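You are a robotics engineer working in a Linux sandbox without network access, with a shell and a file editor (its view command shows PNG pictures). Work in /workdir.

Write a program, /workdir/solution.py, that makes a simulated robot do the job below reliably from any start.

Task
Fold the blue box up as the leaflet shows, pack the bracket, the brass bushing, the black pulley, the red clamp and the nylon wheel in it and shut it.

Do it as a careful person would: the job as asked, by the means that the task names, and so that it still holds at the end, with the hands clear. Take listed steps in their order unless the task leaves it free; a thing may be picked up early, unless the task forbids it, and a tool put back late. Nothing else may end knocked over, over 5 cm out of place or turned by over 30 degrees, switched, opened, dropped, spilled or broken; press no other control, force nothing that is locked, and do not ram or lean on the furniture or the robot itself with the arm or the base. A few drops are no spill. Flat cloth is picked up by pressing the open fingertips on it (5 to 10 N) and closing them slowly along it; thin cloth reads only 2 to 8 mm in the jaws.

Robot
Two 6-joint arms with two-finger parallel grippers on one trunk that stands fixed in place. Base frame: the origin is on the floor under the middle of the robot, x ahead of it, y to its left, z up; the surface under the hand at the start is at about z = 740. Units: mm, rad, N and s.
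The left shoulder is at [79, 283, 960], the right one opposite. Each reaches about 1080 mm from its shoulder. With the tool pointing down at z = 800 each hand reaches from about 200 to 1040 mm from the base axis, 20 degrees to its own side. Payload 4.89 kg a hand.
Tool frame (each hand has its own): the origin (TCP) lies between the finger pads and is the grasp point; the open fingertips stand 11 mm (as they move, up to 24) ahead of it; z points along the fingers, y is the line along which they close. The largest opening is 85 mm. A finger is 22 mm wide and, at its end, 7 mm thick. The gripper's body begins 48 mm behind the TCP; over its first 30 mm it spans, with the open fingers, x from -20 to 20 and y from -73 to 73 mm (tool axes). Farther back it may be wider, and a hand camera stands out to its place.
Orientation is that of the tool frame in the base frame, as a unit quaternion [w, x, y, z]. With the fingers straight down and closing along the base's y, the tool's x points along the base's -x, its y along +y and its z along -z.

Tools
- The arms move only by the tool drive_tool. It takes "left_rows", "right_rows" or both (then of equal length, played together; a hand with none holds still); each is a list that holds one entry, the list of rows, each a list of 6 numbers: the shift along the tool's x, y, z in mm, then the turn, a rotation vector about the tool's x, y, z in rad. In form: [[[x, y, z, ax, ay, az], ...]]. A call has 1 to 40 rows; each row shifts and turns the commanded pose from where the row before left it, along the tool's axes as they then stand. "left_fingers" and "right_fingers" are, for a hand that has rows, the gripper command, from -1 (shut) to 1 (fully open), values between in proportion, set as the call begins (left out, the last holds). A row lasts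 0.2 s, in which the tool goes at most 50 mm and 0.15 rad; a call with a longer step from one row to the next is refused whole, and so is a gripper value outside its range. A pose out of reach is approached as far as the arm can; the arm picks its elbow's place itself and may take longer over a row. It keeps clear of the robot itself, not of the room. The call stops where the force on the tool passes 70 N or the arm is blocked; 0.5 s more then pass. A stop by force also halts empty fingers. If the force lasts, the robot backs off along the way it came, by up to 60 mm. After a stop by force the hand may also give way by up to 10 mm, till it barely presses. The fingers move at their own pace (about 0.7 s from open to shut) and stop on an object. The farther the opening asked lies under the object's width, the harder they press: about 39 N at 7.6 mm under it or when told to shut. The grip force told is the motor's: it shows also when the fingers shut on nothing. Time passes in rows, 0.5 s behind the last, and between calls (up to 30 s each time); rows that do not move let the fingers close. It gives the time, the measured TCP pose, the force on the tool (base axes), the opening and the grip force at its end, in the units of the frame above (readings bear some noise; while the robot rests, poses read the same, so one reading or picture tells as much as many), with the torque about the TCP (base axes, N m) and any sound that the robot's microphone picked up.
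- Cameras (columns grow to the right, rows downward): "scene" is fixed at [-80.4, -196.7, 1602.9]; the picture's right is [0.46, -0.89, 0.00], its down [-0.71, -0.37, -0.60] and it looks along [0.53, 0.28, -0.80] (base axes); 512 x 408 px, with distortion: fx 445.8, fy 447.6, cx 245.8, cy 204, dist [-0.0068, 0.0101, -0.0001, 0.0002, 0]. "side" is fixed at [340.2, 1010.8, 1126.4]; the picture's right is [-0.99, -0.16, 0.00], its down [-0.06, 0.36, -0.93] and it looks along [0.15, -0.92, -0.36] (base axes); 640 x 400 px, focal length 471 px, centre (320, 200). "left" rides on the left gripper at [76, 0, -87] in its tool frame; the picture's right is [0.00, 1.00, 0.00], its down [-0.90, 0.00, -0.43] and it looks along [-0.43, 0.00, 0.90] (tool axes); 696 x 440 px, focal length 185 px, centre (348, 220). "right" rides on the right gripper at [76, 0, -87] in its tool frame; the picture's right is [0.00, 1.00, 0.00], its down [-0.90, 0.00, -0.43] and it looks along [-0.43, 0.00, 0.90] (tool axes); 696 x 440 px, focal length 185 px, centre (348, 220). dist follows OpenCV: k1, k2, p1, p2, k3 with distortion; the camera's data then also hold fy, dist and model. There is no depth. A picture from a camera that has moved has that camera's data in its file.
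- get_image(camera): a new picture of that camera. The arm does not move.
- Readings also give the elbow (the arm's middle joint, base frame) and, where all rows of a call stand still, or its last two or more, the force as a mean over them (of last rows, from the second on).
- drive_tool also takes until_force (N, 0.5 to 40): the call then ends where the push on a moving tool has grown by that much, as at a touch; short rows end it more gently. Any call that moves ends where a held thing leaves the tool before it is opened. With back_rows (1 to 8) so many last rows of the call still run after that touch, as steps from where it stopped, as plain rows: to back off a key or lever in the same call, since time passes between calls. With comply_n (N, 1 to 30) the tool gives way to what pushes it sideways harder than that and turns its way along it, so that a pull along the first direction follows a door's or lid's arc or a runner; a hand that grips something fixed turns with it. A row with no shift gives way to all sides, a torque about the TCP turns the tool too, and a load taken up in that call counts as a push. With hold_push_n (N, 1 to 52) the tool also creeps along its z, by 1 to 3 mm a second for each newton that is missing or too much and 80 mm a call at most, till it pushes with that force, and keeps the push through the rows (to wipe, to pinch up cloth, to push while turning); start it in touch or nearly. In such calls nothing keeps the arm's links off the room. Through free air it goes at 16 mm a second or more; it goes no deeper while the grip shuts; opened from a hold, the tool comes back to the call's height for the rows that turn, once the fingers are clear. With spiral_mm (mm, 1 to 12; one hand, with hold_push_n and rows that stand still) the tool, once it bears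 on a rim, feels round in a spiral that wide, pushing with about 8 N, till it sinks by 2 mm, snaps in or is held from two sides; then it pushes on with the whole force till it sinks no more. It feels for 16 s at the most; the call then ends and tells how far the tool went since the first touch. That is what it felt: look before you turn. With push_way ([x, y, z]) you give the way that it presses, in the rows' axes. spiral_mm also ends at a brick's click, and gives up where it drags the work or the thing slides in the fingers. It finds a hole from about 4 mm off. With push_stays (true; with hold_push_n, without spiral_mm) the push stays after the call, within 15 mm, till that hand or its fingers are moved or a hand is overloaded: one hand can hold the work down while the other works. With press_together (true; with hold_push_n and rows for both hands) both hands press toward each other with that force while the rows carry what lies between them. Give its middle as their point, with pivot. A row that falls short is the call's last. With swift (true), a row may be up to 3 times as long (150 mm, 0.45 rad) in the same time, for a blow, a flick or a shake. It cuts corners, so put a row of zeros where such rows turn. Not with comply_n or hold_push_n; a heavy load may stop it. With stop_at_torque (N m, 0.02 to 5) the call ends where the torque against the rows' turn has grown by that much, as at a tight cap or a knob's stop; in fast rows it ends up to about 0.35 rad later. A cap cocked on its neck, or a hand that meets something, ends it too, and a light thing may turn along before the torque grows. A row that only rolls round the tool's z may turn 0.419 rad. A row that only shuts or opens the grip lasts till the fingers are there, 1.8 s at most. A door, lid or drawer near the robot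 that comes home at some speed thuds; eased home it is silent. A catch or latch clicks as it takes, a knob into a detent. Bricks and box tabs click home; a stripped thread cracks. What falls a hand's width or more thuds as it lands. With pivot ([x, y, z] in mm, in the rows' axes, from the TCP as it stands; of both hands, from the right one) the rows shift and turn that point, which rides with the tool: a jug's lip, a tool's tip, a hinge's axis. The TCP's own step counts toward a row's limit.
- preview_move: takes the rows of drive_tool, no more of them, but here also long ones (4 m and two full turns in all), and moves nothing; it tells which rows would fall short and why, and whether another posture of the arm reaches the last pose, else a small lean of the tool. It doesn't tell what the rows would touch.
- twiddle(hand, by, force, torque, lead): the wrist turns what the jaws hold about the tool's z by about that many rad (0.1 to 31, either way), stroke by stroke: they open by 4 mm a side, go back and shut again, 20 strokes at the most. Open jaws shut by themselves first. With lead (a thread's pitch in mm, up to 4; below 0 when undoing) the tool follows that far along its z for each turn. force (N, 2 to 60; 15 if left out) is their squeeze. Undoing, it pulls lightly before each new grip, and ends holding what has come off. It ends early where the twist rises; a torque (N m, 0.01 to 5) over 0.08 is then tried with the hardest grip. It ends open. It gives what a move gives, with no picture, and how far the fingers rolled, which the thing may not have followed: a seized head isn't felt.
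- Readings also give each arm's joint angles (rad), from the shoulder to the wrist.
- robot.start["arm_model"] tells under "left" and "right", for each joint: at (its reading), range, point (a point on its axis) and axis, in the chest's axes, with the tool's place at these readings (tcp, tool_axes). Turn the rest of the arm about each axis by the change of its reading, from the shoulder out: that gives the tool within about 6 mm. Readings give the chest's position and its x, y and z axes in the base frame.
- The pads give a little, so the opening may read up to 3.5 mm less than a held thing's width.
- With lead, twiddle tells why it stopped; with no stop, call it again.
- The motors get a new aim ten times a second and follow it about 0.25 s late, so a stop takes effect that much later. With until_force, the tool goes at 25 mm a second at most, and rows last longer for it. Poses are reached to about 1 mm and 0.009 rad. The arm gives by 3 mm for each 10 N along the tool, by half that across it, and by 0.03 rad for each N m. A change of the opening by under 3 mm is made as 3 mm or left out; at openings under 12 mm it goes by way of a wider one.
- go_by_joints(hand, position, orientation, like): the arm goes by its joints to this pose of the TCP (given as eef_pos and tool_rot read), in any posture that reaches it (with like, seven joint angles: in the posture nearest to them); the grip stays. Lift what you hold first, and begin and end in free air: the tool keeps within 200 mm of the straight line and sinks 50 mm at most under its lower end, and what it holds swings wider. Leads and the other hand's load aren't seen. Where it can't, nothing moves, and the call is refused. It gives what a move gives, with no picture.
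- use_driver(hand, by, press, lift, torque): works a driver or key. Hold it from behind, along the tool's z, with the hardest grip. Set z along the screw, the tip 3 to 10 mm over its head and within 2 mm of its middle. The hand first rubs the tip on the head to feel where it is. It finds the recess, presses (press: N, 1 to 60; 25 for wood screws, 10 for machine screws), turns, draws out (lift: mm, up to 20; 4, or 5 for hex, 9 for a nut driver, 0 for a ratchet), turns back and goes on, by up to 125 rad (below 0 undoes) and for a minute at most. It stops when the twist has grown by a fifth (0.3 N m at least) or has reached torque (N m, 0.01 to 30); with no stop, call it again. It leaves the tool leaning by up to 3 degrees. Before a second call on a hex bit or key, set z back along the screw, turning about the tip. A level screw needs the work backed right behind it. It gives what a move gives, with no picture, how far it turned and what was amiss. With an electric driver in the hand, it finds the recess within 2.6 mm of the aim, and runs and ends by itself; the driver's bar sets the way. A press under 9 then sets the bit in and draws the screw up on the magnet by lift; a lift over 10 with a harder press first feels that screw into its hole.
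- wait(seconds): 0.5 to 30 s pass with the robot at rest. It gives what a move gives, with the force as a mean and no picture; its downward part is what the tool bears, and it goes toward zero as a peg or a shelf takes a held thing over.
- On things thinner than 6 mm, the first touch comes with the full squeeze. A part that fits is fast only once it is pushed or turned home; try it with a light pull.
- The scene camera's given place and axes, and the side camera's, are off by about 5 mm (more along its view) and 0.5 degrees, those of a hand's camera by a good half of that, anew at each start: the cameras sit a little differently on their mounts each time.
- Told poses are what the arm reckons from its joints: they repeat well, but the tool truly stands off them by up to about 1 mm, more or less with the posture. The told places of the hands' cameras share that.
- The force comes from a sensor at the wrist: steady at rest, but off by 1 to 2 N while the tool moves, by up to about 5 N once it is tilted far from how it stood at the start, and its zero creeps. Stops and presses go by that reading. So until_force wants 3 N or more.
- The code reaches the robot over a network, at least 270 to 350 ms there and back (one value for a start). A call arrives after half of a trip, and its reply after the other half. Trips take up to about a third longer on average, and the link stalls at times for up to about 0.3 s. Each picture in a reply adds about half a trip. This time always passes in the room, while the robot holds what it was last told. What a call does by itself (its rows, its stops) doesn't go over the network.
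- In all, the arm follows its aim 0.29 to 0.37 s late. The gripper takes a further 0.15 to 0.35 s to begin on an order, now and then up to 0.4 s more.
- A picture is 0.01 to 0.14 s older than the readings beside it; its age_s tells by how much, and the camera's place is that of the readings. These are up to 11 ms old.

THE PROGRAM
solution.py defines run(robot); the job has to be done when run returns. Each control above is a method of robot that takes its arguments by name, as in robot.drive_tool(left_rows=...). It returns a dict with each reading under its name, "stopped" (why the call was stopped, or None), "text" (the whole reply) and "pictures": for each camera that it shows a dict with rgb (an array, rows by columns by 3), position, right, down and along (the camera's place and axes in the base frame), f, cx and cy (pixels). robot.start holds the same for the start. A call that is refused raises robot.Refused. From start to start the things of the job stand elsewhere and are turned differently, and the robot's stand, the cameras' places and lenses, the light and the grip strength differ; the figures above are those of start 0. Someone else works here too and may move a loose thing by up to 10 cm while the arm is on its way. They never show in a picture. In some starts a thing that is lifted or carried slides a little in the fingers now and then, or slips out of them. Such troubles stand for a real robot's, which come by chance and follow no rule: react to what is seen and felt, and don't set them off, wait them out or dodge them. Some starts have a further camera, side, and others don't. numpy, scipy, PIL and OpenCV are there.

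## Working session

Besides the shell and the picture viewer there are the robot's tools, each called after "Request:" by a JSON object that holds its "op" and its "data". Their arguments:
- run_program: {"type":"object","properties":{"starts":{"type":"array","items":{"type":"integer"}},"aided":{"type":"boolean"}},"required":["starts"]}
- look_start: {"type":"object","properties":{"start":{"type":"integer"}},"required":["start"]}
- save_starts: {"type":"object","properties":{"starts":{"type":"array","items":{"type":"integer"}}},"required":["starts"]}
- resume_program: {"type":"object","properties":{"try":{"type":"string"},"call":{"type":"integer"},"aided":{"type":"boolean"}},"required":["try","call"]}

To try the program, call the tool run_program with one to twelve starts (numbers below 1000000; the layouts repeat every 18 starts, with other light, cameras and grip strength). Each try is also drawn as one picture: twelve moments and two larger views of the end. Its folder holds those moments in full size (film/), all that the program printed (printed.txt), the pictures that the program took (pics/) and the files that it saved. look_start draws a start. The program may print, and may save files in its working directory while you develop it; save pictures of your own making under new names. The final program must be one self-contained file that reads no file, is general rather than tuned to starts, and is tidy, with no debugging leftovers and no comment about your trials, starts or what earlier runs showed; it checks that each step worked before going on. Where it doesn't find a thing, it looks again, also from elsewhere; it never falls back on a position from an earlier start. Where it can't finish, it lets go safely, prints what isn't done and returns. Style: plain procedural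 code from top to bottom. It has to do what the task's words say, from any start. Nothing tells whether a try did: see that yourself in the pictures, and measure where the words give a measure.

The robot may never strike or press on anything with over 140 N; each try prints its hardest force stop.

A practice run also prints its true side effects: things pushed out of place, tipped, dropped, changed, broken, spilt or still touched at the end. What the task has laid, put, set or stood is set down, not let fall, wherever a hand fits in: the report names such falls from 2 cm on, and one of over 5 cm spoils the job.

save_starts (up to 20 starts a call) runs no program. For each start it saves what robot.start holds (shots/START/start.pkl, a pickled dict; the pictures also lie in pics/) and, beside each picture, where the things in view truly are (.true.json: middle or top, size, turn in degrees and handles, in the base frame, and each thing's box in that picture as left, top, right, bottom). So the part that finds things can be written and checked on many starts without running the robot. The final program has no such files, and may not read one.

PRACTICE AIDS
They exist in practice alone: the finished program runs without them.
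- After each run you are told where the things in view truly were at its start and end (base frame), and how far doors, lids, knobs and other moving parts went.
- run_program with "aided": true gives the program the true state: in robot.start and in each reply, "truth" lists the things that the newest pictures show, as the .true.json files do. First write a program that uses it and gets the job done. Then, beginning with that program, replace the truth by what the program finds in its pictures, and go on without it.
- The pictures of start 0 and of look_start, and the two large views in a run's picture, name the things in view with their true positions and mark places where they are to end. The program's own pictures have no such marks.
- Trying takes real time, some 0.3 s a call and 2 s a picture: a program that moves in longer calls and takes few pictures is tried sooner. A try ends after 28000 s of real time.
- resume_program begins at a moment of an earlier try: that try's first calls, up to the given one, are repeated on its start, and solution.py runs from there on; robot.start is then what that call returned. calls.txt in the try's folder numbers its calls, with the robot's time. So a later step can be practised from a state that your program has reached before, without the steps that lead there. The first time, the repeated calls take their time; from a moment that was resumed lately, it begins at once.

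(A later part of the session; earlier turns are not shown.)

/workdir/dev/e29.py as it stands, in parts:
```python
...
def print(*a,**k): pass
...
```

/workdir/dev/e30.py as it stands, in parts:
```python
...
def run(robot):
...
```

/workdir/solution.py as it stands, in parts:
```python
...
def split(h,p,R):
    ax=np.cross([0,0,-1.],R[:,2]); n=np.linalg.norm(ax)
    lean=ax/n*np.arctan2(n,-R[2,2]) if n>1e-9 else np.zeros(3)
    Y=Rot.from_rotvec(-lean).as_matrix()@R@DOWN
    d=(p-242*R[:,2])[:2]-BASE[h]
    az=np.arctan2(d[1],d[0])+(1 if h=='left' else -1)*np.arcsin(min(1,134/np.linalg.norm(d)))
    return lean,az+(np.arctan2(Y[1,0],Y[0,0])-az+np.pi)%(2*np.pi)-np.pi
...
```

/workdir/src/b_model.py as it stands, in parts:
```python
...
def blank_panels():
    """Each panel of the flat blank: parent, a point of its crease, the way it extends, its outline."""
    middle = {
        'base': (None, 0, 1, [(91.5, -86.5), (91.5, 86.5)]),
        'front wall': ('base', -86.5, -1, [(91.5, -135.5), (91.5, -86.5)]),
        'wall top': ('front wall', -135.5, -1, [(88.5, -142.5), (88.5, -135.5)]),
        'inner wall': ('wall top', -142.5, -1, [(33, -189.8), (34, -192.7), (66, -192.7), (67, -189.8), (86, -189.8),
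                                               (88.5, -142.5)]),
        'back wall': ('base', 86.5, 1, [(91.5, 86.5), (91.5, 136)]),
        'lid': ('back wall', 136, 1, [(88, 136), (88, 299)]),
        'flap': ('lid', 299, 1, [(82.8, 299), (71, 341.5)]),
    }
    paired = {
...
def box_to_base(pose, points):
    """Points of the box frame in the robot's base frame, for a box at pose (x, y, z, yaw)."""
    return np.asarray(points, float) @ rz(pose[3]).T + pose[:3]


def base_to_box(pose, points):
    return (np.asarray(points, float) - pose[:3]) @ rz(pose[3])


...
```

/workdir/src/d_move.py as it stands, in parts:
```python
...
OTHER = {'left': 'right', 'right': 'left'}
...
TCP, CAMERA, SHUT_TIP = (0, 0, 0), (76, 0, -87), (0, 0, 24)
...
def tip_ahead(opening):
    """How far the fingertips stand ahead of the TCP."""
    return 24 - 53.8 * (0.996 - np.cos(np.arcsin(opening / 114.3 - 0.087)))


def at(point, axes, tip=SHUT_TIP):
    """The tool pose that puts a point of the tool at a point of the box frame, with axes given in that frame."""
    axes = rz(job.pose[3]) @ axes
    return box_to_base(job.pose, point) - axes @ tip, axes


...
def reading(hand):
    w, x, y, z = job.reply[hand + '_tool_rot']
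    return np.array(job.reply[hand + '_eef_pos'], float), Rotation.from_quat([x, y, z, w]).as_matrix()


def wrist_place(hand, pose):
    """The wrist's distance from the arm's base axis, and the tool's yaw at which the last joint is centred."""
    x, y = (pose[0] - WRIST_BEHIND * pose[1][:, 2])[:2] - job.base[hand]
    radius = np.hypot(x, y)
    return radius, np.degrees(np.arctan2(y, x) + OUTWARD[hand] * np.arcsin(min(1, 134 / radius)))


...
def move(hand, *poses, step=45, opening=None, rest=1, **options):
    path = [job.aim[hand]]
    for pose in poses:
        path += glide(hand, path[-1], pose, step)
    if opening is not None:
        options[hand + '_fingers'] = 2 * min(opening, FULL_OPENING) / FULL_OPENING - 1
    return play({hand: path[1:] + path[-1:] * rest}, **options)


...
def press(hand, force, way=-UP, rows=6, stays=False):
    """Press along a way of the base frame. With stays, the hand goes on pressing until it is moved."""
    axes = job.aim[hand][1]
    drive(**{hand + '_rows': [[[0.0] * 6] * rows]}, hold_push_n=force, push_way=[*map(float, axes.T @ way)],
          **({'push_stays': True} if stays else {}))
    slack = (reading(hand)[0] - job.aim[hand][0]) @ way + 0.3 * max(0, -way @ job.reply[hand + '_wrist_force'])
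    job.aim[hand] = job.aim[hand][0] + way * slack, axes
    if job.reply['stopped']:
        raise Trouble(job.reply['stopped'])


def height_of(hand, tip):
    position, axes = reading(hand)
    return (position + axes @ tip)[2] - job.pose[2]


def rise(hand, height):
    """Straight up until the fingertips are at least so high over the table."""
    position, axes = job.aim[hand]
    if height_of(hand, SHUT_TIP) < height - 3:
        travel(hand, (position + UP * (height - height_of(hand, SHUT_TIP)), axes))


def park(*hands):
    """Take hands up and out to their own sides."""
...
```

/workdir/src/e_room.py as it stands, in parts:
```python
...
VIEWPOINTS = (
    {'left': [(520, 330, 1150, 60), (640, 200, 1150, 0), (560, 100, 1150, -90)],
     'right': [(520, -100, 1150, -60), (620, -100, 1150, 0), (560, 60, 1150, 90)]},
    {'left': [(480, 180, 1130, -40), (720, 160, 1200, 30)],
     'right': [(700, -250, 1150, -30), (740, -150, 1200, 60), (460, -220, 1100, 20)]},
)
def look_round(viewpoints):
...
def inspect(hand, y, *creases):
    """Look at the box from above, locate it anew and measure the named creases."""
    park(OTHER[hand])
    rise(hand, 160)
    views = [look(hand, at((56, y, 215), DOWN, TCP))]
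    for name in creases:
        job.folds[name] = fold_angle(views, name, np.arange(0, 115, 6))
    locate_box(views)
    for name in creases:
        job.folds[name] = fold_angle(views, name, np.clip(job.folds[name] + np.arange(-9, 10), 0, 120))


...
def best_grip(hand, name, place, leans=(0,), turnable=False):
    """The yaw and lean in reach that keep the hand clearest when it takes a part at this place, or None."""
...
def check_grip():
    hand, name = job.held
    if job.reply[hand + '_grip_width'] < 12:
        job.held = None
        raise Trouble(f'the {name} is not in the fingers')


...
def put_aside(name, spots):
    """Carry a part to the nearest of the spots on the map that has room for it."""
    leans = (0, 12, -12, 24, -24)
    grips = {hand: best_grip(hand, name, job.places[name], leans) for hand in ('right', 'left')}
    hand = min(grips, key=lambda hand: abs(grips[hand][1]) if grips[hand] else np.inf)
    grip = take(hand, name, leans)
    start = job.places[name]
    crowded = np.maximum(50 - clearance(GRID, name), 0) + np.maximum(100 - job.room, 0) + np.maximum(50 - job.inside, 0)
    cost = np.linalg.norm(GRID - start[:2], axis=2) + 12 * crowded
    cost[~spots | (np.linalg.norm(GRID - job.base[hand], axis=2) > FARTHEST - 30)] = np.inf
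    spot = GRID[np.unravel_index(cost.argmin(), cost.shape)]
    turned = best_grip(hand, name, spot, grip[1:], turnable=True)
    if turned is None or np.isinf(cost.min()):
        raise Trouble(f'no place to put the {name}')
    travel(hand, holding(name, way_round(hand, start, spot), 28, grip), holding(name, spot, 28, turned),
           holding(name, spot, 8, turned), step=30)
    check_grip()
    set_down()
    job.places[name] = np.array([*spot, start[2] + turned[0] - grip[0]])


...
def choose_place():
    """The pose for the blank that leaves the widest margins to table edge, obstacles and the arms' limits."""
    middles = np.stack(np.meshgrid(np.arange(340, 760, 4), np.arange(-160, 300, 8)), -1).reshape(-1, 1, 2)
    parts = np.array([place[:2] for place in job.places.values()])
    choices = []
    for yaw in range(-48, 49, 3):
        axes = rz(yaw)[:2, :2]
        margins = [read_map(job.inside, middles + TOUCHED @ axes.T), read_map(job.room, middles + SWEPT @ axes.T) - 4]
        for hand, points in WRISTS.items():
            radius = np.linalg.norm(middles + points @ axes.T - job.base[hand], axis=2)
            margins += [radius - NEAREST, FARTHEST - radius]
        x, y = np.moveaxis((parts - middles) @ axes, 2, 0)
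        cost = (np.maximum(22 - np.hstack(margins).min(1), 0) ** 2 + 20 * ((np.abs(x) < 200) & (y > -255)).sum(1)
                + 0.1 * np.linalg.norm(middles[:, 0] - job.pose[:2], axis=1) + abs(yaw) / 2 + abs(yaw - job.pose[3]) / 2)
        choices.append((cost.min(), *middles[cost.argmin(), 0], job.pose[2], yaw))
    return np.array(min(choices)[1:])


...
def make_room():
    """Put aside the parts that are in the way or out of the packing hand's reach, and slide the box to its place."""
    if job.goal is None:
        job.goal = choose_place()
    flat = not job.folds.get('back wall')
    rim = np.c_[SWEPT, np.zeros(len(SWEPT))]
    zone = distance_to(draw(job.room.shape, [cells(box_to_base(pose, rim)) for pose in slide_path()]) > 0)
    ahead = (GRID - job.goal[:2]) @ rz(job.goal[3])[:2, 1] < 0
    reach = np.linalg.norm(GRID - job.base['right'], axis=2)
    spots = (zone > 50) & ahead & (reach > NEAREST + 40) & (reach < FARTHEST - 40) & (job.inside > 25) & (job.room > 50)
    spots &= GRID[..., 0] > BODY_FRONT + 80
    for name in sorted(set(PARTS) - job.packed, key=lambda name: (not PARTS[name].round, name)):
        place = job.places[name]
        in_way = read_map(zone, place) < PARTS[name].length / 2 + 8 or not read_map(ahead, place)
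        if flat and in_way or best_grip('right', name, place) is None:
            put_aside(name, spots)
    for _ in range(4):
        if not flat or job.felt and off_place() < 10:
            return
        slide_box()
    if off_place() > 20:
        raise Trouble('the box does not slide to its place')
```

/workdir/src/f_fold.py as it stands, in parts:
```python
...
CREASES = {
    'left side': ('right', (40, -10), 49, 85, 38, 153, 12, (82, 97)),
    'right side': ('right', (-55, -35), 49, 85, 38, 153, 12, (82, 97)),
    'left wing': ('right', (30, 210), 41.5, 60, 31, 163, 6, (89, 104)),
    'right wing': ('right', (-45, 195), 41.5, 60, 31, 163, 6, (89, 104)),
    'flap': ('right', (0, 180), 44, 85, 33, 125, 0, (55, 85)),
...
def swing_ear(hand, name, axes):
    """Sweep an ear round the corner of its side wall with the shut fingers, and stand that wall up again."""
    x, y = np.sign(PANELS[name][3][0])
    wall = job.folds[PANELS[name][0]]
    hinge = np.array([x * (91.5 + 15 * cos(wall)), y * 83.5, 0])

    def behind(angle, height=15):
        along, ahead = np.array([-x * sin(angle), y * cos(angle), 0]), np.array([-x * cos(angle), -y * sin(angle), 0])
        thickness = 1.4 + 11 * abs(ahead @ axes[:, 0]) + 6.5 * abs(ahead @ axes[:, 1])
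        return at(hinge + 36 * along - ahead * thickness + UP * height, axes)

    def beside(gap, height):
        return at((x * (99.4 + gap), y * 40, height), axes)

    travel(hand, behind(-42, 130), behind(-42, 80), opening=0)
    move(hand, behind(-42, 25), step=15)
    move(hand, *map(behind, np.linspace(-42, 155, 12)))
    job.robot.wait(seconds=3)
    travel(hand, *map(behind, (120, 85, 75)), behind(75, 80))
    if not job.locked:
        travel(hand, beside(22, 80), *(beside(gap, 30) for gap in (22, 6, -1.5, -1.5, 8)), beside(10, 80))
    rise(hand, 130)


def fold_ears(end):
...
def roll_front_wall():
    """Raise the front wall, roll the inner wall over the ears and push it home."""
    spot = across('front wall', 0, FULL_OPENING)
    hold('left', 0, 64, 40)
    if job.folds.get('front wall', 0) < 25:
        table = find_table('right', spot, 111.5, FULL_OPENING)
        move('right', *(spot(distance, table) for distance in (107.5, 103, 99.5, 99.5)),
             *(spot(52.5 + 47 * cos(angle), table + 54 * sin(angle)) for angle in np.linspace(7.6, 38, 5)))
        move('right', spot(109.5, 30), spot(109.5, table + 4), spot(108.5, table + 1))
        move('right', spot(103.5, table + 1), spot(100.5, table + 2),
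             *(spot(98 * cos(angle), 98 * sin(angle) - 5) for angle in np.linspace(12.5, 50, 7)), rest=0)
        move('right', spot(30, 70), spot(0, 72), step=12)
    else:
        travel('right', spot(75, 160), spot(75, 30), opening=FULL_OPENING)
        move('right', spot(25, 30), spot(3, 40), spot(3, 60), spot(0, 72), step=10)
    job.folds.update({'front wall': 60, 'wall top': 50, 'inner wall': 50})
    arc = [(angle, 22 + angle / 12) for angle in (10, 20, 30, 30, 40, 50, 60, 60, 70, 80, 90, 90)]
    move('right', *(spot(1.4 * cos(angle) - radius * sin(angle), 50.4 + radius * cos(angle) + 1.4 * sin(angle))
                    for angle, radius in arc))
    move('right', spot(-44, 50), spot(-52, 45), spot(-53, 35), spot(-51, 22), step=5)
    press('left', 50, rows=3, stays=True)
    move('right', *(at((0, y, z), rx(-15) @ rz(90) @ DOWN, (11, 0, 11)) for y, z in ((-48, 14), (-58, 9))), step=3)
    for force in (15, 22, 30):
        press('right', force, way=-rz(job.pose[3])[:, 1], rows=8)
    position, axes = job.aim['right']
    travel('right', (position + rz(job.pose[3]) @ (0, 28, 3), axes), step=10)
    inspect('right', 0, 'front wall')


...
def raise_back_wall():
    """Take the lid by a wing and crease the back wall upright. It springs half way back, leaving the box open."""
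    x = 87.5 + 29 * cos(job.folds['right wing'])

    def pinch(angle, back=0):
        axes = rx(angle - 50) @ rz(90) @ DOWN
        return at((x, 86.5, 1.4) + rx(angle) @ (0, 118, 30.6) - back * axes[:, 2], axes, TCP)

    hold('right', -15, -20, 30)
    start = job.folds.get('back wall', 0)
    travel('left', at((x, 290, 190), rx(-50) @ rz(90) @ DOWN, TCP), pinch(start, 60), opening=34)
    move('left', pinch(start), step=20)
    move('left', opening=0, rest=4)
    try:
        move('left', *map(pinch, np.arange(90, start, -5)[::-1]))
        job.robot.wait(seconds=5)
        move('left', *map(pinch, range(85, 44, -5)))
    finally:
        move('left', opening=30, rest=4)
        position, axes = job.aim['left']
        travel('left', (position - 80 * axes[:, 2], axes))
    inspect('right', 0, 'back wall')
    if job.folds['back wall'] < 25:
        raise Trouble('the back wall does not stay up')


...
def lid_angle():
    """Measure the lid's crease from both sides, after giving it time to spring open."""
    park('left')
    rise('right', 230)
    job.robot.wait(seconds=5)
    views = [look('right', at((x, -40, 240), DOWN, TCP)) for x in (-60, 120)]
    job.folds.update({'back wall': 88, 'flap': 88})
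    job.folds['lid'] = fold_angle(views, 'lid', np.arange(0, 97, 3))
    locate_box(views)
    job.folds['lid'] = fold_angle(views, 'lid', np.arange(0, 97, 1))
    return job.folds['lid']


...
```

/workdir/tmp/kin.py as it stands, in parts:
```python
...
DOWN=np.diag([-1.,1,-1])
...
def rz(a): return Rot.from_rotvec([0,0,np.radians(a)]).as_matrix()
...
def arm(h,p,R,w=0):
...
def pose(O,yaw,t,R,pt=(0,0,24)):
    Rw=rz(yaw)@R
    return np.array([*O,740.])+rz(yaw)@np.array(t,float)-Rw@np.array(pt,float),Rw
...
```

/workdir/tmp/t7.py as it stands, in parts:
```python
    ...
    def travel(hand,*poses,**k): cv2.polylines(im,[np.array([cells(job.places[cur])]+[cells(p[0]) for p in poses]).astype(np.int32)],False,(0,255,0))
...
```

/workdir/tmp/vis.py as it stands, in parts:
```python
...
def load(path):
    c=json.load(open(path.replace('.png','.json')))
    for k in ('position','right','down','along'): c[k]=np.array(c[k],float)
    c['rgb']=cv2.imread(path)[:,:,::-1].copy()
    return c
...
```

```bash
        robot=robot, reply=robot.start, pose=np.array([0.0, 0.0, TABLE_HEIGHT, 0.0]), goal=None, felt=False,
        folds={}, locked=set(), places={}, packed=set(), held=None, clicks=0, room=None, inside=None,
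        trim={hand: np.zeros(7) for hand in OTHER},
        base={hand: np.array(robot.start['arm_model'][hand]['point'][0][:2]) for hand in OTHER})
    job.aim = {hand: reading(hand) for hand in OTHER}
    for hand in OTHER:
        rise(hand, 290)
    surveyed = False
    for number, (title, step, *arguments) in enumerate(STEPS):
        for _ in range(4):
            try:
                if not surveyed:
                    survey()
                    make_room()
                    surveyed = True
                step(*arguments)
                break
            except Trouble as trouble:
                print(f'While {title}: {trouble}')
                withdraw()
                surveyed = False
        else:
            print('Not done: ' + ', '.join(left[0] for left in STEPS[number:]))
            return
    withdraw()
    print('The box is folded, packed and shut.')
E
python - <<'E'
s=open('/workdir/src/b_model.py').read()
s=s.replace("CARD = 2.8\n","CARD = 2.8\nTABLE_HEIGHT = 740.0  # roughly; it is then measured\n")
open('/workdir/src/b_model.py','w').write(s)
s=open('/workdir/src/c_see.py').read()
s=s.replace("spread = np.array([40, 40, 10 if calibrate else 1e-3, 10, 0.4] + [3, 3, 4, 0.4, 0.4, 0.4, 1.5] * len(hands))",
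"height = 10 if calibrate and not job.felt else 1e-3\n    spread = np.array([40, 40, height, 10, 0.4] + [3, 3, 4, 0.4, 0.4, 0.4, 1.5] * len(hands))")
open('/workdir/src/c_see.py','w').write(s)
E
cat > tmp/t7.py <<'E'
import sys,pickle,time,glob
exec(''.join(open(f).read() for f in sorted(glob.glob('src/*.py'))))
np.set_printoptions(precision=0,suppress=True,linewidth=200)
maps=pickle.load(open('tmp/maps.pkl','rb')); ims=[]; goals={}
for k,(pose,inside,room,parts) in maps.items():
    job.__dict__.update(pose=pose,inside=inside,room=room,places=dict(parts),base={'left':np.array([60.,420]),'right':np.array([60.,-420])},goal=None,folds={},packed=set(),felt=True,locked=set())
    t=time.time(); job.goal=g=choose_place(); goals[k]=g
    B=lambda P:box_to_base(g,np.c_[np.array(P,float),np.zeros(len(P))])
    m=[read_map(inside,B(TOUCHED)).min(),read_map(room,B(SWEPT)).min()]+[f(np.linalg.norm(B(P)[:,:2]-job.base[h],axis=1)) for h,P in WRISTS.items() for f in (min,max)]
    path=slide_path()
    im=np.zeros(inside.shape+(3,),np.uint8); im[inside>0]=(90,140,170); im[room==0]=(255,255,255)
    im[draw(im.shape[:2],[cells(box_to_base(g,f)) for f in panel_faces({},500*UP).values()])>0]=(200,100,40)
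    for p in path[[0,min(4,len(path)-1)]]: cv2.polylines(im,[cells(box_to_base(p,f)).astype(np.int32) for f in panel_faces({},500*UP).values()],True,(255,200,100))
    log=[]
    def take(hand,name,leans=(0,)):
        gr=best_grip(hand,name,job.places[name],leans); log.append((name[:4],hand[0],int(gr[0]),gr[1])); return gr
    def travel(hand,*poses,**k): cv2.polylines(im,[np.array([cells(job.places[cur])]+[cells(p[0]) for p in poses]).astype(np.int32)],False,(0,255,0))
    check_grip=set_down=slide_box=lambda:None
    pa=globals().setdefault('put_aside0',put_aside)
    def put_aside(name,spots):
        global cur; cur=name; put_aside0(name,spots)
    try: make_room()
    except Trouble as e:
        if 'slide' not in str(e): print(e)
    for n,pl in job.places.items(): cv2.circle(im,tuple(int(v) for v in cells(pl)),5,(0,0,255),-1)
    print(k,pose[[0,1,3]],g[[0,1,3]],np.array(m),len(path),log,'%.1fs'%(time.time()-t))
    im=im[::-1,::-1].copy(); cv2.putText(im,str(k),(5,20),0,0.6,(0,255,0),2); ims.append(im)
pickle.dump(goals,open('tmp/goals.pkl','wb'))
while len(ims)%4: ims.append(ims[0]*0)
cv2.imwrite('tmp/a.png',np.vstack([np.hstack(ims[i:i+4]) for i in range(0,len(ims),4)]))
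E
sed -i 's/folds={},locked=set())/folds={},locked=set(),felt=False)/' tmp/t5.py; python tmp/t5.py >/dev/null; python tmp/t7.py
```

```text
0 [477. 212.  -1.] [424. -48.   0.] [ 78.  26. 321. 725. 347. 615.] 28 [('blac', 'r', 0, 0), ('bras', 'r', 0, 0), ('nylo', 'r', 0, 0), ('brac', 'r', 88, 0), ('red ', 'r', 4, 0)] 0.7s
2 [562. 258.  16.] [556. 192.   6.] [ 54.  28. 328. 686. 614. 881.] 7 [('bras', 'r', 20, 0)] 0.5s
3 [536. 133. -12.] [488. 120.  -9.] [ 26.  27. 325. 667. 452. 791.] 8 [('nylo', 'r', -10, 0)] 0.5s
no place to put the black pulley
4 [655.  92.  50.] [656.  96.  12.] [ 26.  36. 425. 809. 623. 866.] 20 [('blac', 'l', 30, -24)] 0.5s
6 [592. 298. -29.] [528. 208.   0.] [ 34. 121. 324. 660. 571. 882.] 16 [('bras', 'r', -30, 0), ('brac', 'r', 44, 0)] 0.5s
7 [487. 173.  -0.] [528. 176.   0.] [ 26.  44. 323. 671. 554. 856.] 5 [('blac', 'r', 0, 0)] 0.5s
9 [412. 106.   0.] [432.  80. -21.] [ 22.  25. 328. 653. 344. 728.] 12 [('blac', 'l', 0, 0)] 0.6s
11 [536.  22.   4.] [492.  32.  -3.] [ 46.  26. 334. 711. 443. 722.] 5 [] 0.5s
12 [493. 215. -32.] [488. 216. -18.] [ 38.  26. 319. 646. 485. 871.] 10 [('brac', 'r', -4, 0)] 0.6s
14 [495. 174.  31.] [520. 176.  -6.] [ 22.  45. 340. 669. 522. 854.] 20 [('nylo', 'r', 30, 0)] 0.5s
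16 [557. 244.   3.] [484.  72.  -6.] [ 34.  28. 321. 685. 438. 749.] 19 [('blac', 'r', 0, 0), ('bras', 'r', 0, 0), ('red ', 'r', 60, 0)] 0.6s
```

View /workdir/tmp/a.png

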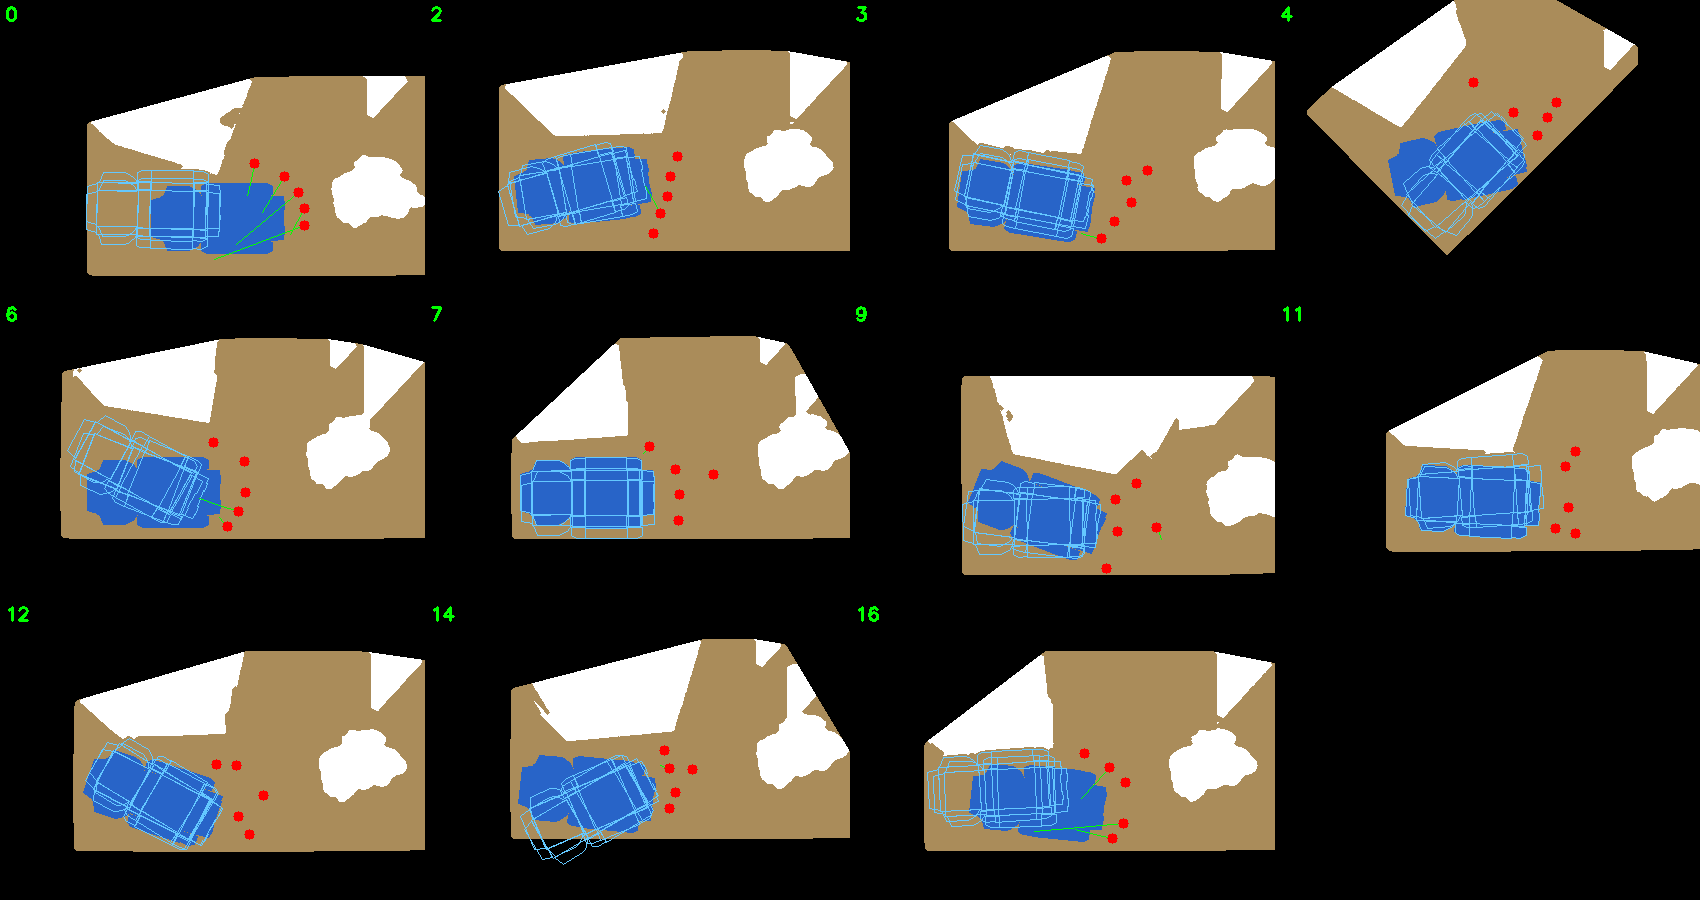

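```bash
cd /workdir; python - <<'E'
s=open('src/e_room.py').read()
s=s.replace("""    grips = {hand: best_grip(hand, name, job.places[name], leans) for hand in ('right', 'left')}
    hand = min(grips, key=lambda hand: abs(grips[hand][1]) if grips[hand] else np.inf)
""","""    hand = 'right' if best_grip('right', name, job.places[name], leans) else 'left'
""")
s=s.replace("""    cost[~spots | (np.linalg.norm(GRID - job.base[hand], axis=2) > FARTHEST - 30)] = np.inf
""","""    reach = FARTHEST - 20 + WRIST_BEHIND * abs(sin(grip[1]))
    cost[~spots | (np.linalg.norm(GRID - job.base[hand], axis=2) > reach)] = np.inf
""")
s=s.replace("margins += [radius - NEAREST, FARTHEST - radius]","margins += [radius - NEAREST, FARTHEST - 25 - radius]")
open('src/e_room.py','w').write(s)
E
python tmp/t7.py | cut -c1-150
cat > tmp/fake.py <<'E'
import sys,pickle,time,glob; sys.path.insert(0,'tmp')
import kin
exec(''.join(open(f).read() for f in sorted(glob.glob('src/*.py'))))
import inspect as I_, traceback
np.set_printoptions(precision=0,suppress=True,linewidth=200)
maps=pickle.load(open('tmp/maps.pkl','rb'))
def fastgap(A,B):
    na,nb=list(A),list(B); t=np.linspace(0,1,9)[:,None]
    P=np.array([a[0]+(a[1]-a[0])*t for a in A.values()]); ra=np.array([a[2] for a in A.values()])
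    C=np.array([b[0] for b in B.values()]); V=np.array([b[1]-b[0] for b in B.values()]); rb=np.array([b[2] for b in B.values()])
    D=P[:,:,None]-C; k=np.clip((D*V).sum(-1)/(V*V).sum(-1),0,1); g=np.linalg.norm(D-k[...,None]*V,axis=-1).min(1)-ra[:,None]-rb
    i,j=np.unravel_index(g.argmin(),g.shape); return g.min(),na[i]+'/'+nb[j]
def leafgap(A,L):
    best=(999,'')
    for n,(a,b,r) in A.items():
        P=a+(b-a)*np.linspace(0,1,7)[:,None]; q=(P-L[0])@L[1]; d=np.linalg.norm(q-np.clip(q,[-210,0,0],[210,300,0]),axis=1).min()-r
        best=min(best,(d,n))
    return best
class Fake:
    Refused=ValueError
    def __init__(s,leaf):
        s.p={h:(np.array([550,300.*OUTWARD[h],1000]),DOWN) for h in OTHER}; s.w={h:85 for h in OTHER}; s.t=0; s.worst={}; s.leaf=leaf; s.caps={h:kin.arm(h,*s.p[h],85)[0] for h in OTHER}
        s.start=s.read(); s.start['arm_model']={h:{'point':[[60,420*OUTWARD[h],0]]} for h in OTHER}
    def read(s):
        r={'stopped':None}
        for h,(p,R) in s.p.items():
            q=Rotation.from_matrix(R).as_quat(); r[h+'_eef_pos']=list(p); r[h+'_tool_rot']=[q[3],*q[:3]]; r[h+'_wrist_force']=np.zeros(3); r[h+'_grip_width']=max(s.w[h],30)
        return r
    def wait(s,seconds): s.t+=seconds
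    def note(s,kind,val,txt):
        st=[f.name for f in traceback.extract_stack()]; k=st.index('run'); key=(kind,job.tag)
        if val<s.worst.get(key,(1e9,))[0]: s.worst[key]=(val,txt,'>'.join(n for n in st[k+2:-5] if n not in('move','travel')))
    def drive_tool(s,**k):
        hs=[h for h in OTHER if h+'_rows' in k]; n=len(k[hs[0]+'_rows'][0]); assert n<=40; s.t+=0.2*n+0.85
        for h in hs:
            if h+'_fingers' in k: s.w[h]=(k[h+'_fingers']+1)*42.5
        for i in range(n):
            for h in hs:
                r=np.array(k[h+'_rows'][0][i]); assert np.linalg.norm(r[:3])<=50 and np.linalg.norm(r[3:])<=0.15,r
                p,R=s.p[h]; p=p+R@r[:3]; R=R@Rotation.from_rotvec(r[3:]).as_matrix()
                if 'hold_push_n' in k and i==0 and (R@k['push_way'])[2]<-0.9: p=p-UP*3
                s.p[h]=p,R; a=kin.arm(h,p,R,s.w[h])
                if a is None: s.note('ik',-1,h+str(p)); continue
                s.caps[h]=a[0]; rad,mid=wrist_place(h,(p,R)); s.note('near',rad-280,h); s.note('far',814-a[1]['D'],h); s.note('q6',175-abs(a[1]['q6']),h)
                d,nm=leafgap(a[0],s.leaf); s.note('leaf',d,h+' '+nm)
            s.note('gap',*fastgap(s.caps['left'],s.caps['right']))
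        return s.read()
WANT={'left side':87,'right side':87,'front wall':90,'left wing':93,'right wing':93,'flap':66,'back wall':40,'lid':92}
fold_angle=lambda v,n,a:WANT.get(n,80)
locate_box=lambda *a,**k:None
fit_box=lambda v,p,**k:(p,999)
def find_part(v,n,r): return job.places[n] if job.tag[:7]!='packing' or job.held is None and np.linalg.norm(job.aim['right'][0][:2]-job.pose[:2])>120 else np.array([*box_to_base(job.pose,(*PARTS[n].slot,0))[:2],0])
def look(hand,*poses): travel(hand,*poses,opening=85,rest=2)
def survey():
    look_round(VIEWPOINTS[0])
    if '2' in sys.argv[1]: look_round(VIEWPOINTS[1])
    p,job.inside,job.room,pl=maps[K]; job.pose=p.copy(); job.places=dict(pl)
def tagged(t,f):
    def g(*a): job.tag=t; f(*a); job.clicks+=0
    return g
STEPS=[(s[0],tagged(s[0],s[1]),*s[2:]) for s in STEPS]
LIM={'ik':0,'near':15,'far':10,'q6':10,'leaf':25,'gap':30}
import json
for K in ([int(a) for a in sys.argv[2:]] or maps):
    T=None
    for f in glob.glob(f'shots/{K}/pics/*.true.json')+glob.glob(f'shots/{K}/*.true.json'):
        d=json.load(open(f)); d=d['things'] if isinstance(d,dict) else d
        T=next((x for x in d if x['name']=='box leaflet'),T)
    y=T['yaw']; back=rz(y)@[0,1.,0]; side=rz(y)@[1.,0,0]; u=back*sin(28)+UP*cos(28)
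    foot=np.array([*T['centre'][:2],740.])-back*T['size'][1]/2
    job.tag='room'; r=Fake((foot,np.c_[side,u,np.cross(side,u)])); run(r)
    print(K,job.goal[[0,1,3]],'t=%d'%r.t)
    for (kind,tag),v in r.worst.items():
        if v[0]<LIM[kind]: print('    ',kind,tag,'%.0f'%v[0],*v[1:])
E
python -c "
import json,glob
print([x for f in glob.glob('shots/0/**/*.true.json',recursive=True) for x in (lambda d:d['things'] if isinstance(d,dict) else d)(json.load(open(f))) if x['name']=='box leaflet'][:1])"; time python tmp/fake.py 2 0 2
```

```text
0 [477. 212.  -1.] [424. -48.   0.] [ 78.  26. 321. 725. 347. 615.] 28 [('blac', 'r', 0, 0), ('bras', 'r', 0, 0), ('nylo', 'r', 0, 0), ('brac', 'r', 8
2 [562. 258.  16.] [504. 192.  -6.] [ 54.  76. 325. 648. 518. 858.] 13 [('bras', 'r', 20, 0), ('brac', 'r', 42, 0)] 0.7s
3 [536. 133. -12.] [488. 120.  -9.] [ 26.  27. 325. 667. 452. 791.] 8 [('nylo', 'r', -10, 0)] 0.6s
4 [655.  92.  50.] [652.  88.  12.] [ 26.  41. 424. 810. 615. 857.] 20 [('blac', 'l', 30, -24), ('nylo', 'r', 50, 0)] 0.7s
6 [592. 298. -29.] [524. 184.   0.] [ 30. 125. 319. 664. 555. 860.] 16 [('bras', 'r', -30, 0), ('brac', 'r', 44, 0)] 0.7s
7 [487. 173.  -0.] [528. 176.   0.] [ 26.  44. 323. 671. 554. 856.] 5 [('blac', 'r', 0, 0)] 0.6s
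9 [412. 106.   0.] [432.  80. -21.] [ 22.  25. 328. 653. 344. 728.] 12 [('blac', 'r', 0, 12)] 0.6s
11 [536.  22.   4.] [492.  32.  -3.] [ 46.  26. 334. 711. 443. 722.] 5 [] 0.5s
12 [493. 215. -32.] [480. 200. -15.] [ 30.  42. 323. 628. 476. 853.] 12 [('brac', 'r', -4, 0)] 0.5s
14 [495. 174.  31.] [520. 176.  -6.] [ 22.  45. 340. 669. 522. 854.] 20 [('nylo', 'r', 30, 0)] 0.5s
16 [557. 244.   3.] [484.  72.  -6.] [ 34.  28. 321. 685. 438. 749.] 19 [('blac', 'r', 0, 0), ('bras', 'r', 0, 0), ('red ', 'r', 60, 0)] 0.6s
[{'name': 'box leaflet', 'centre': [752.0, 205.0, 873.0], 'size': [420.0, 193.0, 265.0], 'yaw': -107.0, 'tilt': 0, 'foot_top_z': [740.0, 1005.0], 'box': [30, 76, 274, 286]}]
The box is folded, packed and shut.
0 [424. -48.   0.] t=898
     far room 1 right look_round>look
     ik room -1 right[ 754. -132. 1086.] look_round>look
     gap folding the left side 28 palm/k1 crease
     leaf folding the right side 20 left k1 crease>lift_edge
     gap locking the front wall -22 palm/w3 lock_front_wall>roll_front_wall>inspect>park>rise
     gap creasing the left wing 22 k2/k1 creaseTraceback (most recent call last):
  File "/workdir/tmp/fake.py", line 69, in <module>
    y=T['yaw']; back=rz(y)@[0,1.,0]; side=rz(y)@[1.,0,0]; u=back*sin(28)+UP*cos(28)
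      ~^^^^^^^
TypeError: 'NoneType' object is not subscriptable

real	0m3.617s
user	0m3.655s
sys	0m0.164s
```

```bash
cd /workdir; python - <<'E'
s=open('src/e_room.py').read()
s=s.replace("(740, -150, 1200, 60)","(680, -150, 1170, 60)")
s=s.replace("""    park(OTHER[hand])
    rise(hand, 160)
    views = [look(hand, at((56, y, 215), DOWN, TCP))]""","""    rise(hand, 130)
    park(OTHER[hand])
    views = [look(hand, at((56, y, 215), DOWN, TCP))]""")
open('src/e_room.py','w').write(s)
s=open('src/d_move.py').read()
s=s.replace('''    """Straight up until the fingertips are at least so high over the table."""
    position, axes = job.aim[hand]
    if height_of(hand, SHUT_TIP) < height - 3:
        travel(hand, (position + UP * (height - height_of(hand, SHUT_TIP)), axes))''','''    """Draw back along the fingers until their tips are at least so high over the table."""
    position, axes = job.aim[hand]
    if height_of(hand, SHUT_TIP) < height - 3:
        way = axes[:, 2] / axes[2, 2] if axes[2, 2] < -0.7 else UP
        travel(hand, (position + way * (height - height_of(hand, SHUT_TIP)), axes))''')
open('src/d_move.py','w').write(s)
s=open('src/f_fold.py').read()
s=s.replace("'left wing': ('right', (30, 210)","'left wing': ('right', (42, 215)")
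s=s.replace("""    travel('right', (position + rz(job.pose[3]) @ (0, 28, 3), axes), step=10)
""","""    travel('right', *((position + rz(job.pose[3]) @ (0, 28, z), axes) for z in (3, 90)), step=15)
""")
open('src/f_fold.py','w').write(s)
s=open('tmp/fake.py').read()
a=s.index("    T=None\n"); b=s.index("    y=T['yaw']")
s=s[:a]+"    T=json.load(open(glob.glob(f'runs/03[56]_start{K}/log.json')[0]))['truth']['box leaflet']\n"+s[b:]
s=s.replace("run(r)\n","print=lambda *a:None; run(r); del print\n").replace("'leaf':25,'gap':30","'leaf':20,'gap':28")
open('tmp/fake.py','w').write(s)
E
python tmp/fake.py 2
```

```text
0 [424. -48.   0.] t=896
     gap folding the left side 28 palm/k1 crease
     gap locking the front wall 18 palm/w3 lock_front_wall>roll_front_wall
2 [504. 192.  -6.] t=836
     gap folding the left side 28 palm/k1 crease
     gap locking the front wall 18 palm/w3 lock_front_wall>roll_front_wall
     gap raising the back wall 18 w2/w3 raise_back_wall
3 [488. 120.  -9.] t=818
     gap folding the left side 28 palm/k1 crease
     gap locking the front wall 18 palm/w3 lock_front_wall>roll_front_wall
     gap raising the back wall 24 w2/w3 raise_back_wallTraceback (most recent call last):
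  File "/workdir/tmp/fake.py", line 65, in <module>
    T=json.load(open(glob.glob(f'runs/03[56]_start{K}/log.json')[0]))['truth']['box leaflet']
      ~~~~~~~~~~~~~~~~~~~~~~~~~~~~~~~~~~~~~~~~~~~~~~~~~~~~~~~~~~~~~~~~~~~~~~~~^^^^^^^^^^^^^^^
KeyError: 'box leaflet'
```

```bash
cd /workdir; sed -i "s/hold('left', 0, 64, 40)/hold('left', 0, 74, 40)/; s/hold('right', -15, -20, 30)/hold('right', -40, -25, 30)/; s/'left side': ('right', (40, -10)/'left side': ('right', (48, -15)/" src/f_fold.py
python - <<'E'
s=open('/workdir/tmp/fake.py').read()
s=s.replace("""T=json.load(open(glob.glob(f'runs/03[56]_start{K}/log.json')[0]))['truth']['box leaflet']""","""T=json.load(open(glob.glob(f'runs/03[56]_start{K}/log.json')[0]))['truth'].get('box leaflet',{'yaw':-90,'centre':[1500,0],'size':[0,193]})""")
open('/workdir/tmp/fake.py','w').write(s)
E
python tmp/fake.py 2
```

```text
0 [424. -48.   0.] t=896
     gap locking the front wall 28 palm/w3 lock_front_wall>roll_front_wall
2 [504. 192.  -6.] t=836
     gap locking the front wall 28 palm/w3 lock_front_wall>roll_front_wall
3 [488. 120.  -9.] t=818
     gap locking the front wall 28 palm/w3 lock_front_wall>roll_front_wall
4 [652.  88.  12.] t=853
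     gap locking the front wall 28 palm/w3 lock_front_wall>roll_front_wall
     far shutting the lid 9 right shut_lid>lid_angle>look
6 [524. 184.   0.] t=840
     gap locking the front wall 28 palm/w3 lock_front_wall>roll_front_wall
7 [528. 176.   0.] t=819
     gap locking the front wall 28 palm/w3 lock_front_wall>roll_front_wall
9 [432.  80. -21.] t=815
     gap locking the front wall 28 palm/w3 lock_front_wall>roll_front_wall
11 [492.  32.  -3.] t=794
     gap locking the front wall 28 palm/w3 lock_front_wall>roll_front_wall
12 [480. 200. -15.] t=820
     gap locking the front wall 28 palm/w3 lock_front_wall>roll_front_wall
     gap creasing the right wing 27 w2/w3 crease
     gap raising the back wall 13 w2/w3 raise_back_wall
14 [520. 176.  -6.] t=821
     gap locking the front wall 28 palm/w3 lock_front_wall>roll_front_wall
16 [484.  72.  -6.] t=856
     gap locking the front wall 28 palm/w3 lock_front_wall>roll_front_wall
```

```bash
cd /workdir; sed -i "s/hold('right', -40, -25, 30)/hold('right', 0, -83, 25, height=52)/; s/for x in (-60, 120)\]/for x in (-60, 90)]/" src/f_fold.py; python tmp/fake.py 1 12 4 0
cat > dev/debug.py <<'E'


# ---- development logging
import traceback as _tb, pickle as _pk
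np.set_printoptions(precision=1, suppress=True, linewidth=220)
_f = open('log.txt', 'w', buffering=1); _T = {}; _n = [0]
def L(*a): print(*a, file=_f)
def _where(): return '>'.join(f.name for f in _tb.extract_stack() if f.name in globals() and f.name not in ('run', 'move', 'play', 'drive', 'travel', '_where', 'wrap') and not f.name.startswith('_'))
class _R:
    def __init__(s, r): s.r = r; s.start = r.start; s.Refused = r.Refused
    def wait(s, **k): _n[0] += 1; return s.r.wait(**k)
    def drive_tool(s, **k):
        _n[0] += 1; r = job.reply = s.r.drive_tool(**k)
        for h in OTHER:
            if h + '_rows' in k:
                p, R = reading(h); w = r[h + '_grip_width']
                L(f"#{_n[0]} {r['t']:.0f}s {_where()} {h[0].upper()}", base_to_box(job.pose, p + R[:, 2] * tip_ahead(w)), 'F', np.array(r[h + '_wrist_force']) @ rz(job.pose[3]), 'w', w, r['stopped'] or '', r.get('heard') or '', 'SHORT' if 'out of reach' in r['text'] else '')
        return r
    def get_image(s, **k):
        _n[0] += 1; g = s.r.get_image(**k); t = g.get('truth') or []
        for x in t['things'] if isinstance(t, dict) else t: _T[x['name']] = x
        L(f'#{_n[0]} PIC', k['camera'], _where()); return g
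def _truth():
    b = _T.get('blue box')
    if not b: return ''
    return f"err {job.pose[[0, 1, 3]] - [*b['centre'][:2], b['yaw']]} true " + ' '.join(f"{''.join(w[0] for w in k[9:].split())}={v['now']:.0f}" for k, v in _T.items() if k.startswith('blue box') and abs(v.get('now', 0)) > 1.5)
def _after(name, text):
    f = globals()[name]
    def _g(*a, **k):
        try: return f(*a, **k)
        finally: L('==', name, *[x for x in a if isinstance(x, str)], text(*a))
    globals()[name] = _g
_pose = lambda *a: f"{job.pose} {_truth()}"
_after('inspect', lambda h, y, *c: f"{[job.folds.get(n) for n in c]} {_pose()}")
_after('lid_angle', lambda: f"{job.folds.get('lid')} {_pose()}")
_after('slide_box', lambda: f"goal {job.goal} {_pose()}")
_after('survey', lambda: f"{_pose()} {job.places}")
_after('calibrate', lambda: f"{_pose()} {job.trim}")
_after('take', lambda h, n, *a: f"{job.places.get(n)}")
STEPS[0] = (STEPS[0][0], calibrate)
_run = run
def run(robot):
    try: _run(_R(robot))
    finally: _pk.dump({k: v for k, v in job.__dict__.items() if k not in ('robot', 'reply')}, open('job.pkl', 'wb'))
E
cat > build.sh <<'E'
#!/bin/sh
cd /workdir; cat src/*.py > solution.py; [ "$1" = d ] && cat dev/debug.py >> solution.py; python -c "import ast;ast.parse(open('solution.py').read())"; wc -l solution.py
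E
chmod +x build.sh; ./build.sh d
```

```text
12 [480. 200. -15.] t=797
     gap locking the front wall 28 palm/w3 lock_front_wall>roll_front_wall
     gap creasing the right wing 27 w2/w3 crease
     gap raising the back wall 27 cam/k2 raise_back_wall
4 [652.  88.  12.] t=831
     gap locking the front wall 28 palm/w3 lock_front_wall>roll_front_wall
     gap raising the back wall 27 cam/k2 raise_back_wall
0 [424. -48.   0.] t=873
     gap locking the front wall 28 palm/w3 lock_front_wall>roll_front_wall
     gap raising the back wall 27 cam/k2 raise_back_wall
1204 solution.py
```

Request:
{"op": "run_program", "data": {"starts": [1,14], "aided": true}}

```text
start 1: the program ran to its end; ended at 1342 s after 536 calls; force stops 2, the hardest at 70 N; side effects: none; picture: runs/038_start1/film.png
truly, at the start (base frame, mm): blue box middle [433.0, 171.0, 741.0], turned 1.0 degrees; bracket middle [318.0, -206.0, 749.0], turned 0.0 degrees; blue box inside top [433.0, 172.0, 743.0], turned 1.0 degrees; brass bushing middle [360.0, -72.0, 750.0], turned 18.0 degrees; black pulley middle [378.0, -138.0, 749.0], turned 129.0 degrees; red clamp middle [445.0, -87.0, 749.0], turned -112.0 degrees; nylon wheel middle [485.0, -194.0, 750.0], turned 177.0 degrees; box leaflet middle [723.0, 253.0, 873.0], turned -78.0 degrees; blue box right side middle [549.0, 173.0, 741.0], turned to 0.0 degrees (shut 90.0, open 0.0); blue box right front ear middle [551.0, 60.0, 741.0], turned to -0.0 degrees (shut 90.0, open 0.0); blue box front wall middle [435.0, 59.0, 741.0], turned to -0.0 degrees (shut 90.0, open 0.0); blue box right back ear middle [547.0, 283.0, 741.0], turned to 0.0 degrees (shut 90.0, open 0.0); blue box wall top middle [435.0, 32.0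, 741.0], turned to -0.0 degrees (shut 90.0, open 0.0); blue box inner wall middle [436.0, 4.0, 741.0], turned to 0.0 degrees (shut 90.0, open 0.0); green work shirt middle [535.0, -544.0, 781.0], its own corners (two of the hem, then the upper outer ends) [[399.0, -500.0, 742.0], [535.0, -526.0, 741.0], [449.0, -620.0, 743.0], [465.0, -465.0, 741.0]], the middle of its top edge [674.0, -553.0, 749.0], 13% lying open; blue box back wall middle [431.0, 282.0, 741.0], turned to -0.0 degrees (shut 90.0, open 0.0)
truly, at the end (base frame, mm): blue box middle [488.0, -16.0, 741.0], turned 13.0 degrees; bracket middle [480.0, 20.0, 752.0], turned 12.0 degrees; blue box inside top [487.0, -14.0, 743.0], turned 13.0 degrees; brass bushing middle [424.0, 8.0, 753.0], turned 35.0 degrees; black pulley middle [458.0, -47.0, 752.0], turned 132.0 degrees; red clamp middle [535.0, 32.0, 752.0], turned -168.0 degrees; nylon wheel middle [528.0, -30.0, 753.0], turned 178.0 degrees; green work shirt middle [535.0, -544.0, 781.0], its own corners (two of the hem, then the upper outer ends) [[399.0, -500.0, 742.0], [535.0, -526.0, 741.0], [449.0, -620.0, 743.0], [465.0, -465.0, 741.0]], the middle of its top edge [674.0, -553.0, 749.0], 13% lying open; bronze half nut middle [518.0, 628.0, 761.0], turned -90.0 degrees; black thumb nut middle [470.0, 628.0, 754.0], turned -90.0 degrees; bronze half nut middle [518.0, 688.0, 761.0], turned -90.0 degrees; black thumb nut middle [470.0, 688.0, 754.0], turned -90.0 degrees; short lead screw middle [568.0, 718.0, 763.0], turned 180.0 degrees; wing lock screw middle [518.0, 748.0, 766.0], turned -90.0 degrees; long lead screw middle [614.0, 718.0, 763.0], turned 180.0 degrees; brass thumb nut middle [470.0, 748.0, 754.0], turned -90.0 degrees
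truly, parts that move: blue box right side turns from 90 (shut) to 0 (open) degrees: 0 at the start, 0 to 146.4 on the way, 89.8 at the end; blue box right front ear turns from 90 (shut) to 0 (open) degrees: -0 at the start, -27.9 to 155.5 on the way, 89.6 at the end; blue box front wall turns from 90 (shut) to 0 (open) degrees: -0 at the start, -0.1 to 91.2 on the way, 89.4 at the end; blue box right back ear turns from 90 (shut) to 0 (open) degrees: 0 at the start, -27.9 to 160.3 on the way, 89.4 at the end; blue box wall top turns from 90 (shut) to 0 (open) degrees: -0 at the start, -0 to 94.4 on the way, 94.3 at the end; blue box inner wall turns from 90 (shut) to 0 (open) degrees: 0 at the start, 0 to 107.9 on the way, 84.8 at the end; blue box back wall turns from 90 (shut) to 0 (open) degrees: -0 at the start, -0.2 to 90.6 on the way, 87.5 at the end; blue box lid flap turns from 90 (shut) to 0 (open) degrees: 0 at the start, 0 to 123.1 on the way, 86.5 at the end
While folding the left side: stopped in row 4 (right hand): the force on the tool passed its limit at 70 N (the readings are from after the stop); the commanded pose is now the measured one
While turning in the front ears: stopped in row 10 (left hand): the force on the tool passed its limit at 70 N (the readings are from after the stop); the commanded pose is now the measured one
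The box is folded, packed and shut.

start 14: the program ran to its end; ended at 1348 s after 532 calls; force stops 1, the hardest at 70 N; side effects: none; picture: runs/038_start14/film.png
truly, at the start (base frame, mm): blue box middle [496.0, 172.0, 741.0], turned 31.0 degrees; bracket middle [623.0, -171.0, 749.0], turned 126.0 degrees; blue box inside top [495.0, 174.0, 743.0], turned 31.0 degrees; brass bushing middle [531.0, -102.0, 750.0], turned 6.0 degrees; black pulley middle [465.0, -81.0, 749.0], turned 65.0 degrees; red clamp middle [699.0, -61.0, 749.0], turned -93.0 degrees; nylon wheel middle [638.0, -45.0, 750.0], turned 27.0 degrees; blue box right back ear middle [540.0, 326.0, 741.0], turned to 0.0 degrees (shut 90.0, open 0.0); blue box right side middle [596.0, 231.0, 741.0], turned to 0.0 degrees (shut 90.0, open 0.0); blue box back wall middle [439.0, 268.0, 741.0], turned to -0.0 degrees (shut 90.0, open 0.0); blue box right lid wing middle [475.0, 416.0, 741.0], turned to 0.0 degrees (shut 90.0, open 0.0); blue box lid middle [386.0, 359.0, 741.0], turned to -0.0 degrees (shut 90.0, open 0.0); blue box right front ear middle [653.0, 134.0, 741.0], turned to -0.0 degrees (shut 90.0, open 0.0); blue box left back ear middle [340.0, 209.0, 741.0], turned to 0.0 degrees (shut 90.0, open 0.0); blue box front wall middle [553.0, 76.0, 741.0], turned to -0.0 degrees (shut 90.0, open 0.0); blue box left side middle [396.0, 113.0, 741.0], turned to 0.0 degrees (shut 90.0, open 0.0)
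truly, at the end (base frame, mm): blue box middle [537.0, 173.0, 741.0], turned -3.0 degrees; bracket middle [540.0, 208.0, 752.0], turned 177.0 degrees; blue box inside top [538.0, 174.0, 743.0], turned -3.0 degrees; brass bushing middle [482.0, 212.0, 753.0], turned 3.0 degrees; black pulley middle [501.0, 151.0, 752.0], turned 63.0 degrees; red clamp middle [593.0, 206.0, 752.0], turned 178.0 degrees; nylon wheel middle [570.0, 145.0, 753.0], turned 4.0 degrees; green work shirt middle [685.0, -544.0, 781.0], its own corners (two of the hem, then the upper outer ends) [[549.0, -500.0, 742.0], [685.0, -526.0, 741.0], [599.0, -621.0, 743.0], [615.0, -465.0, 741.0]], the middle of its top edge [824.0, -553.0, 749.0], 13% lying open; black thumb nut middle [620.0, 628.0, 754.0], turned -90.0 degrees; bronze half nut middle [668.0, 628.0, 761.0], turned -90.0 degrees; blue box left back ear middle [478.0, 260.0, 766.0], turned to 89.4 degrees (shut 90.0, open 0.0); black thumb nut middle [620.0, 688.0, 754.0], turned -90.0 degrees; blue box back wall middle [543.0, 260.0, 766.0], turned to 87.5 degrees (shut 90.0, open 0.0); bronze half nut middle [668.0, 688.0, 761.0], turned -90.0 degrees; blue box right back ear middle [606.0, 252.0, 766.0], turned to 89.4 degrees (shut 90.0, open 0.0); brass thumb nut middle [620.0, 748.0, 754.0], turned -90.0 degrees
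truly, parts that move: blue box right back ear turns from 90 (shut) to 0 (open) degrees: 0 at the start, -27.2 to 158 on the way, 89.4 at the end; blue box right side turns from 90 (shut) to 0 (open) degrees: 0 at the start, 0 to 145.9 on the way, 90 at the end; blue box back wall turns from 90 (shut) to 0 (open) degrees: -0 at the start, -0.2 to 90.6 on the way, 87.5 at the end; blue box right lid wing turns from 90 (shut) to 0 (open) degrees: 0 at the start, -0.1 to 160.7 on the way, 90.8 at the end; blue box lid turns from 90 (shut) to 0 (open) degrees: -0 at the start, -0.6 to 93 on the way, 93 at the end; blue box right front ear turns from 90 (shut) to 0 (open) degrees: -0 at the start, -27.3 to 155.9 on the way, 89.6 at the end; blue box left back ear turns from 90 (shut) to 0 (open) degrees: 0 at the start, -24.7 to 162.3 on the way, 89.4 at the end; blue box front wall turns from 90 (shut) to 0 (open) degrees: -0 at the start, -0.1 to 90.6 on the way, 89.4 at the end
While measuring the cameras: the box does not slide to its place
While folding the left side: stopped in row 4 (right hand): the force on the tool passed its limit at 70 N (the readings are from after the stop); the commanded pose is now the measured one
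While packing the nylon wheel: the nylon wheel is not in the fingers
The box is folded, packed and shut.
```

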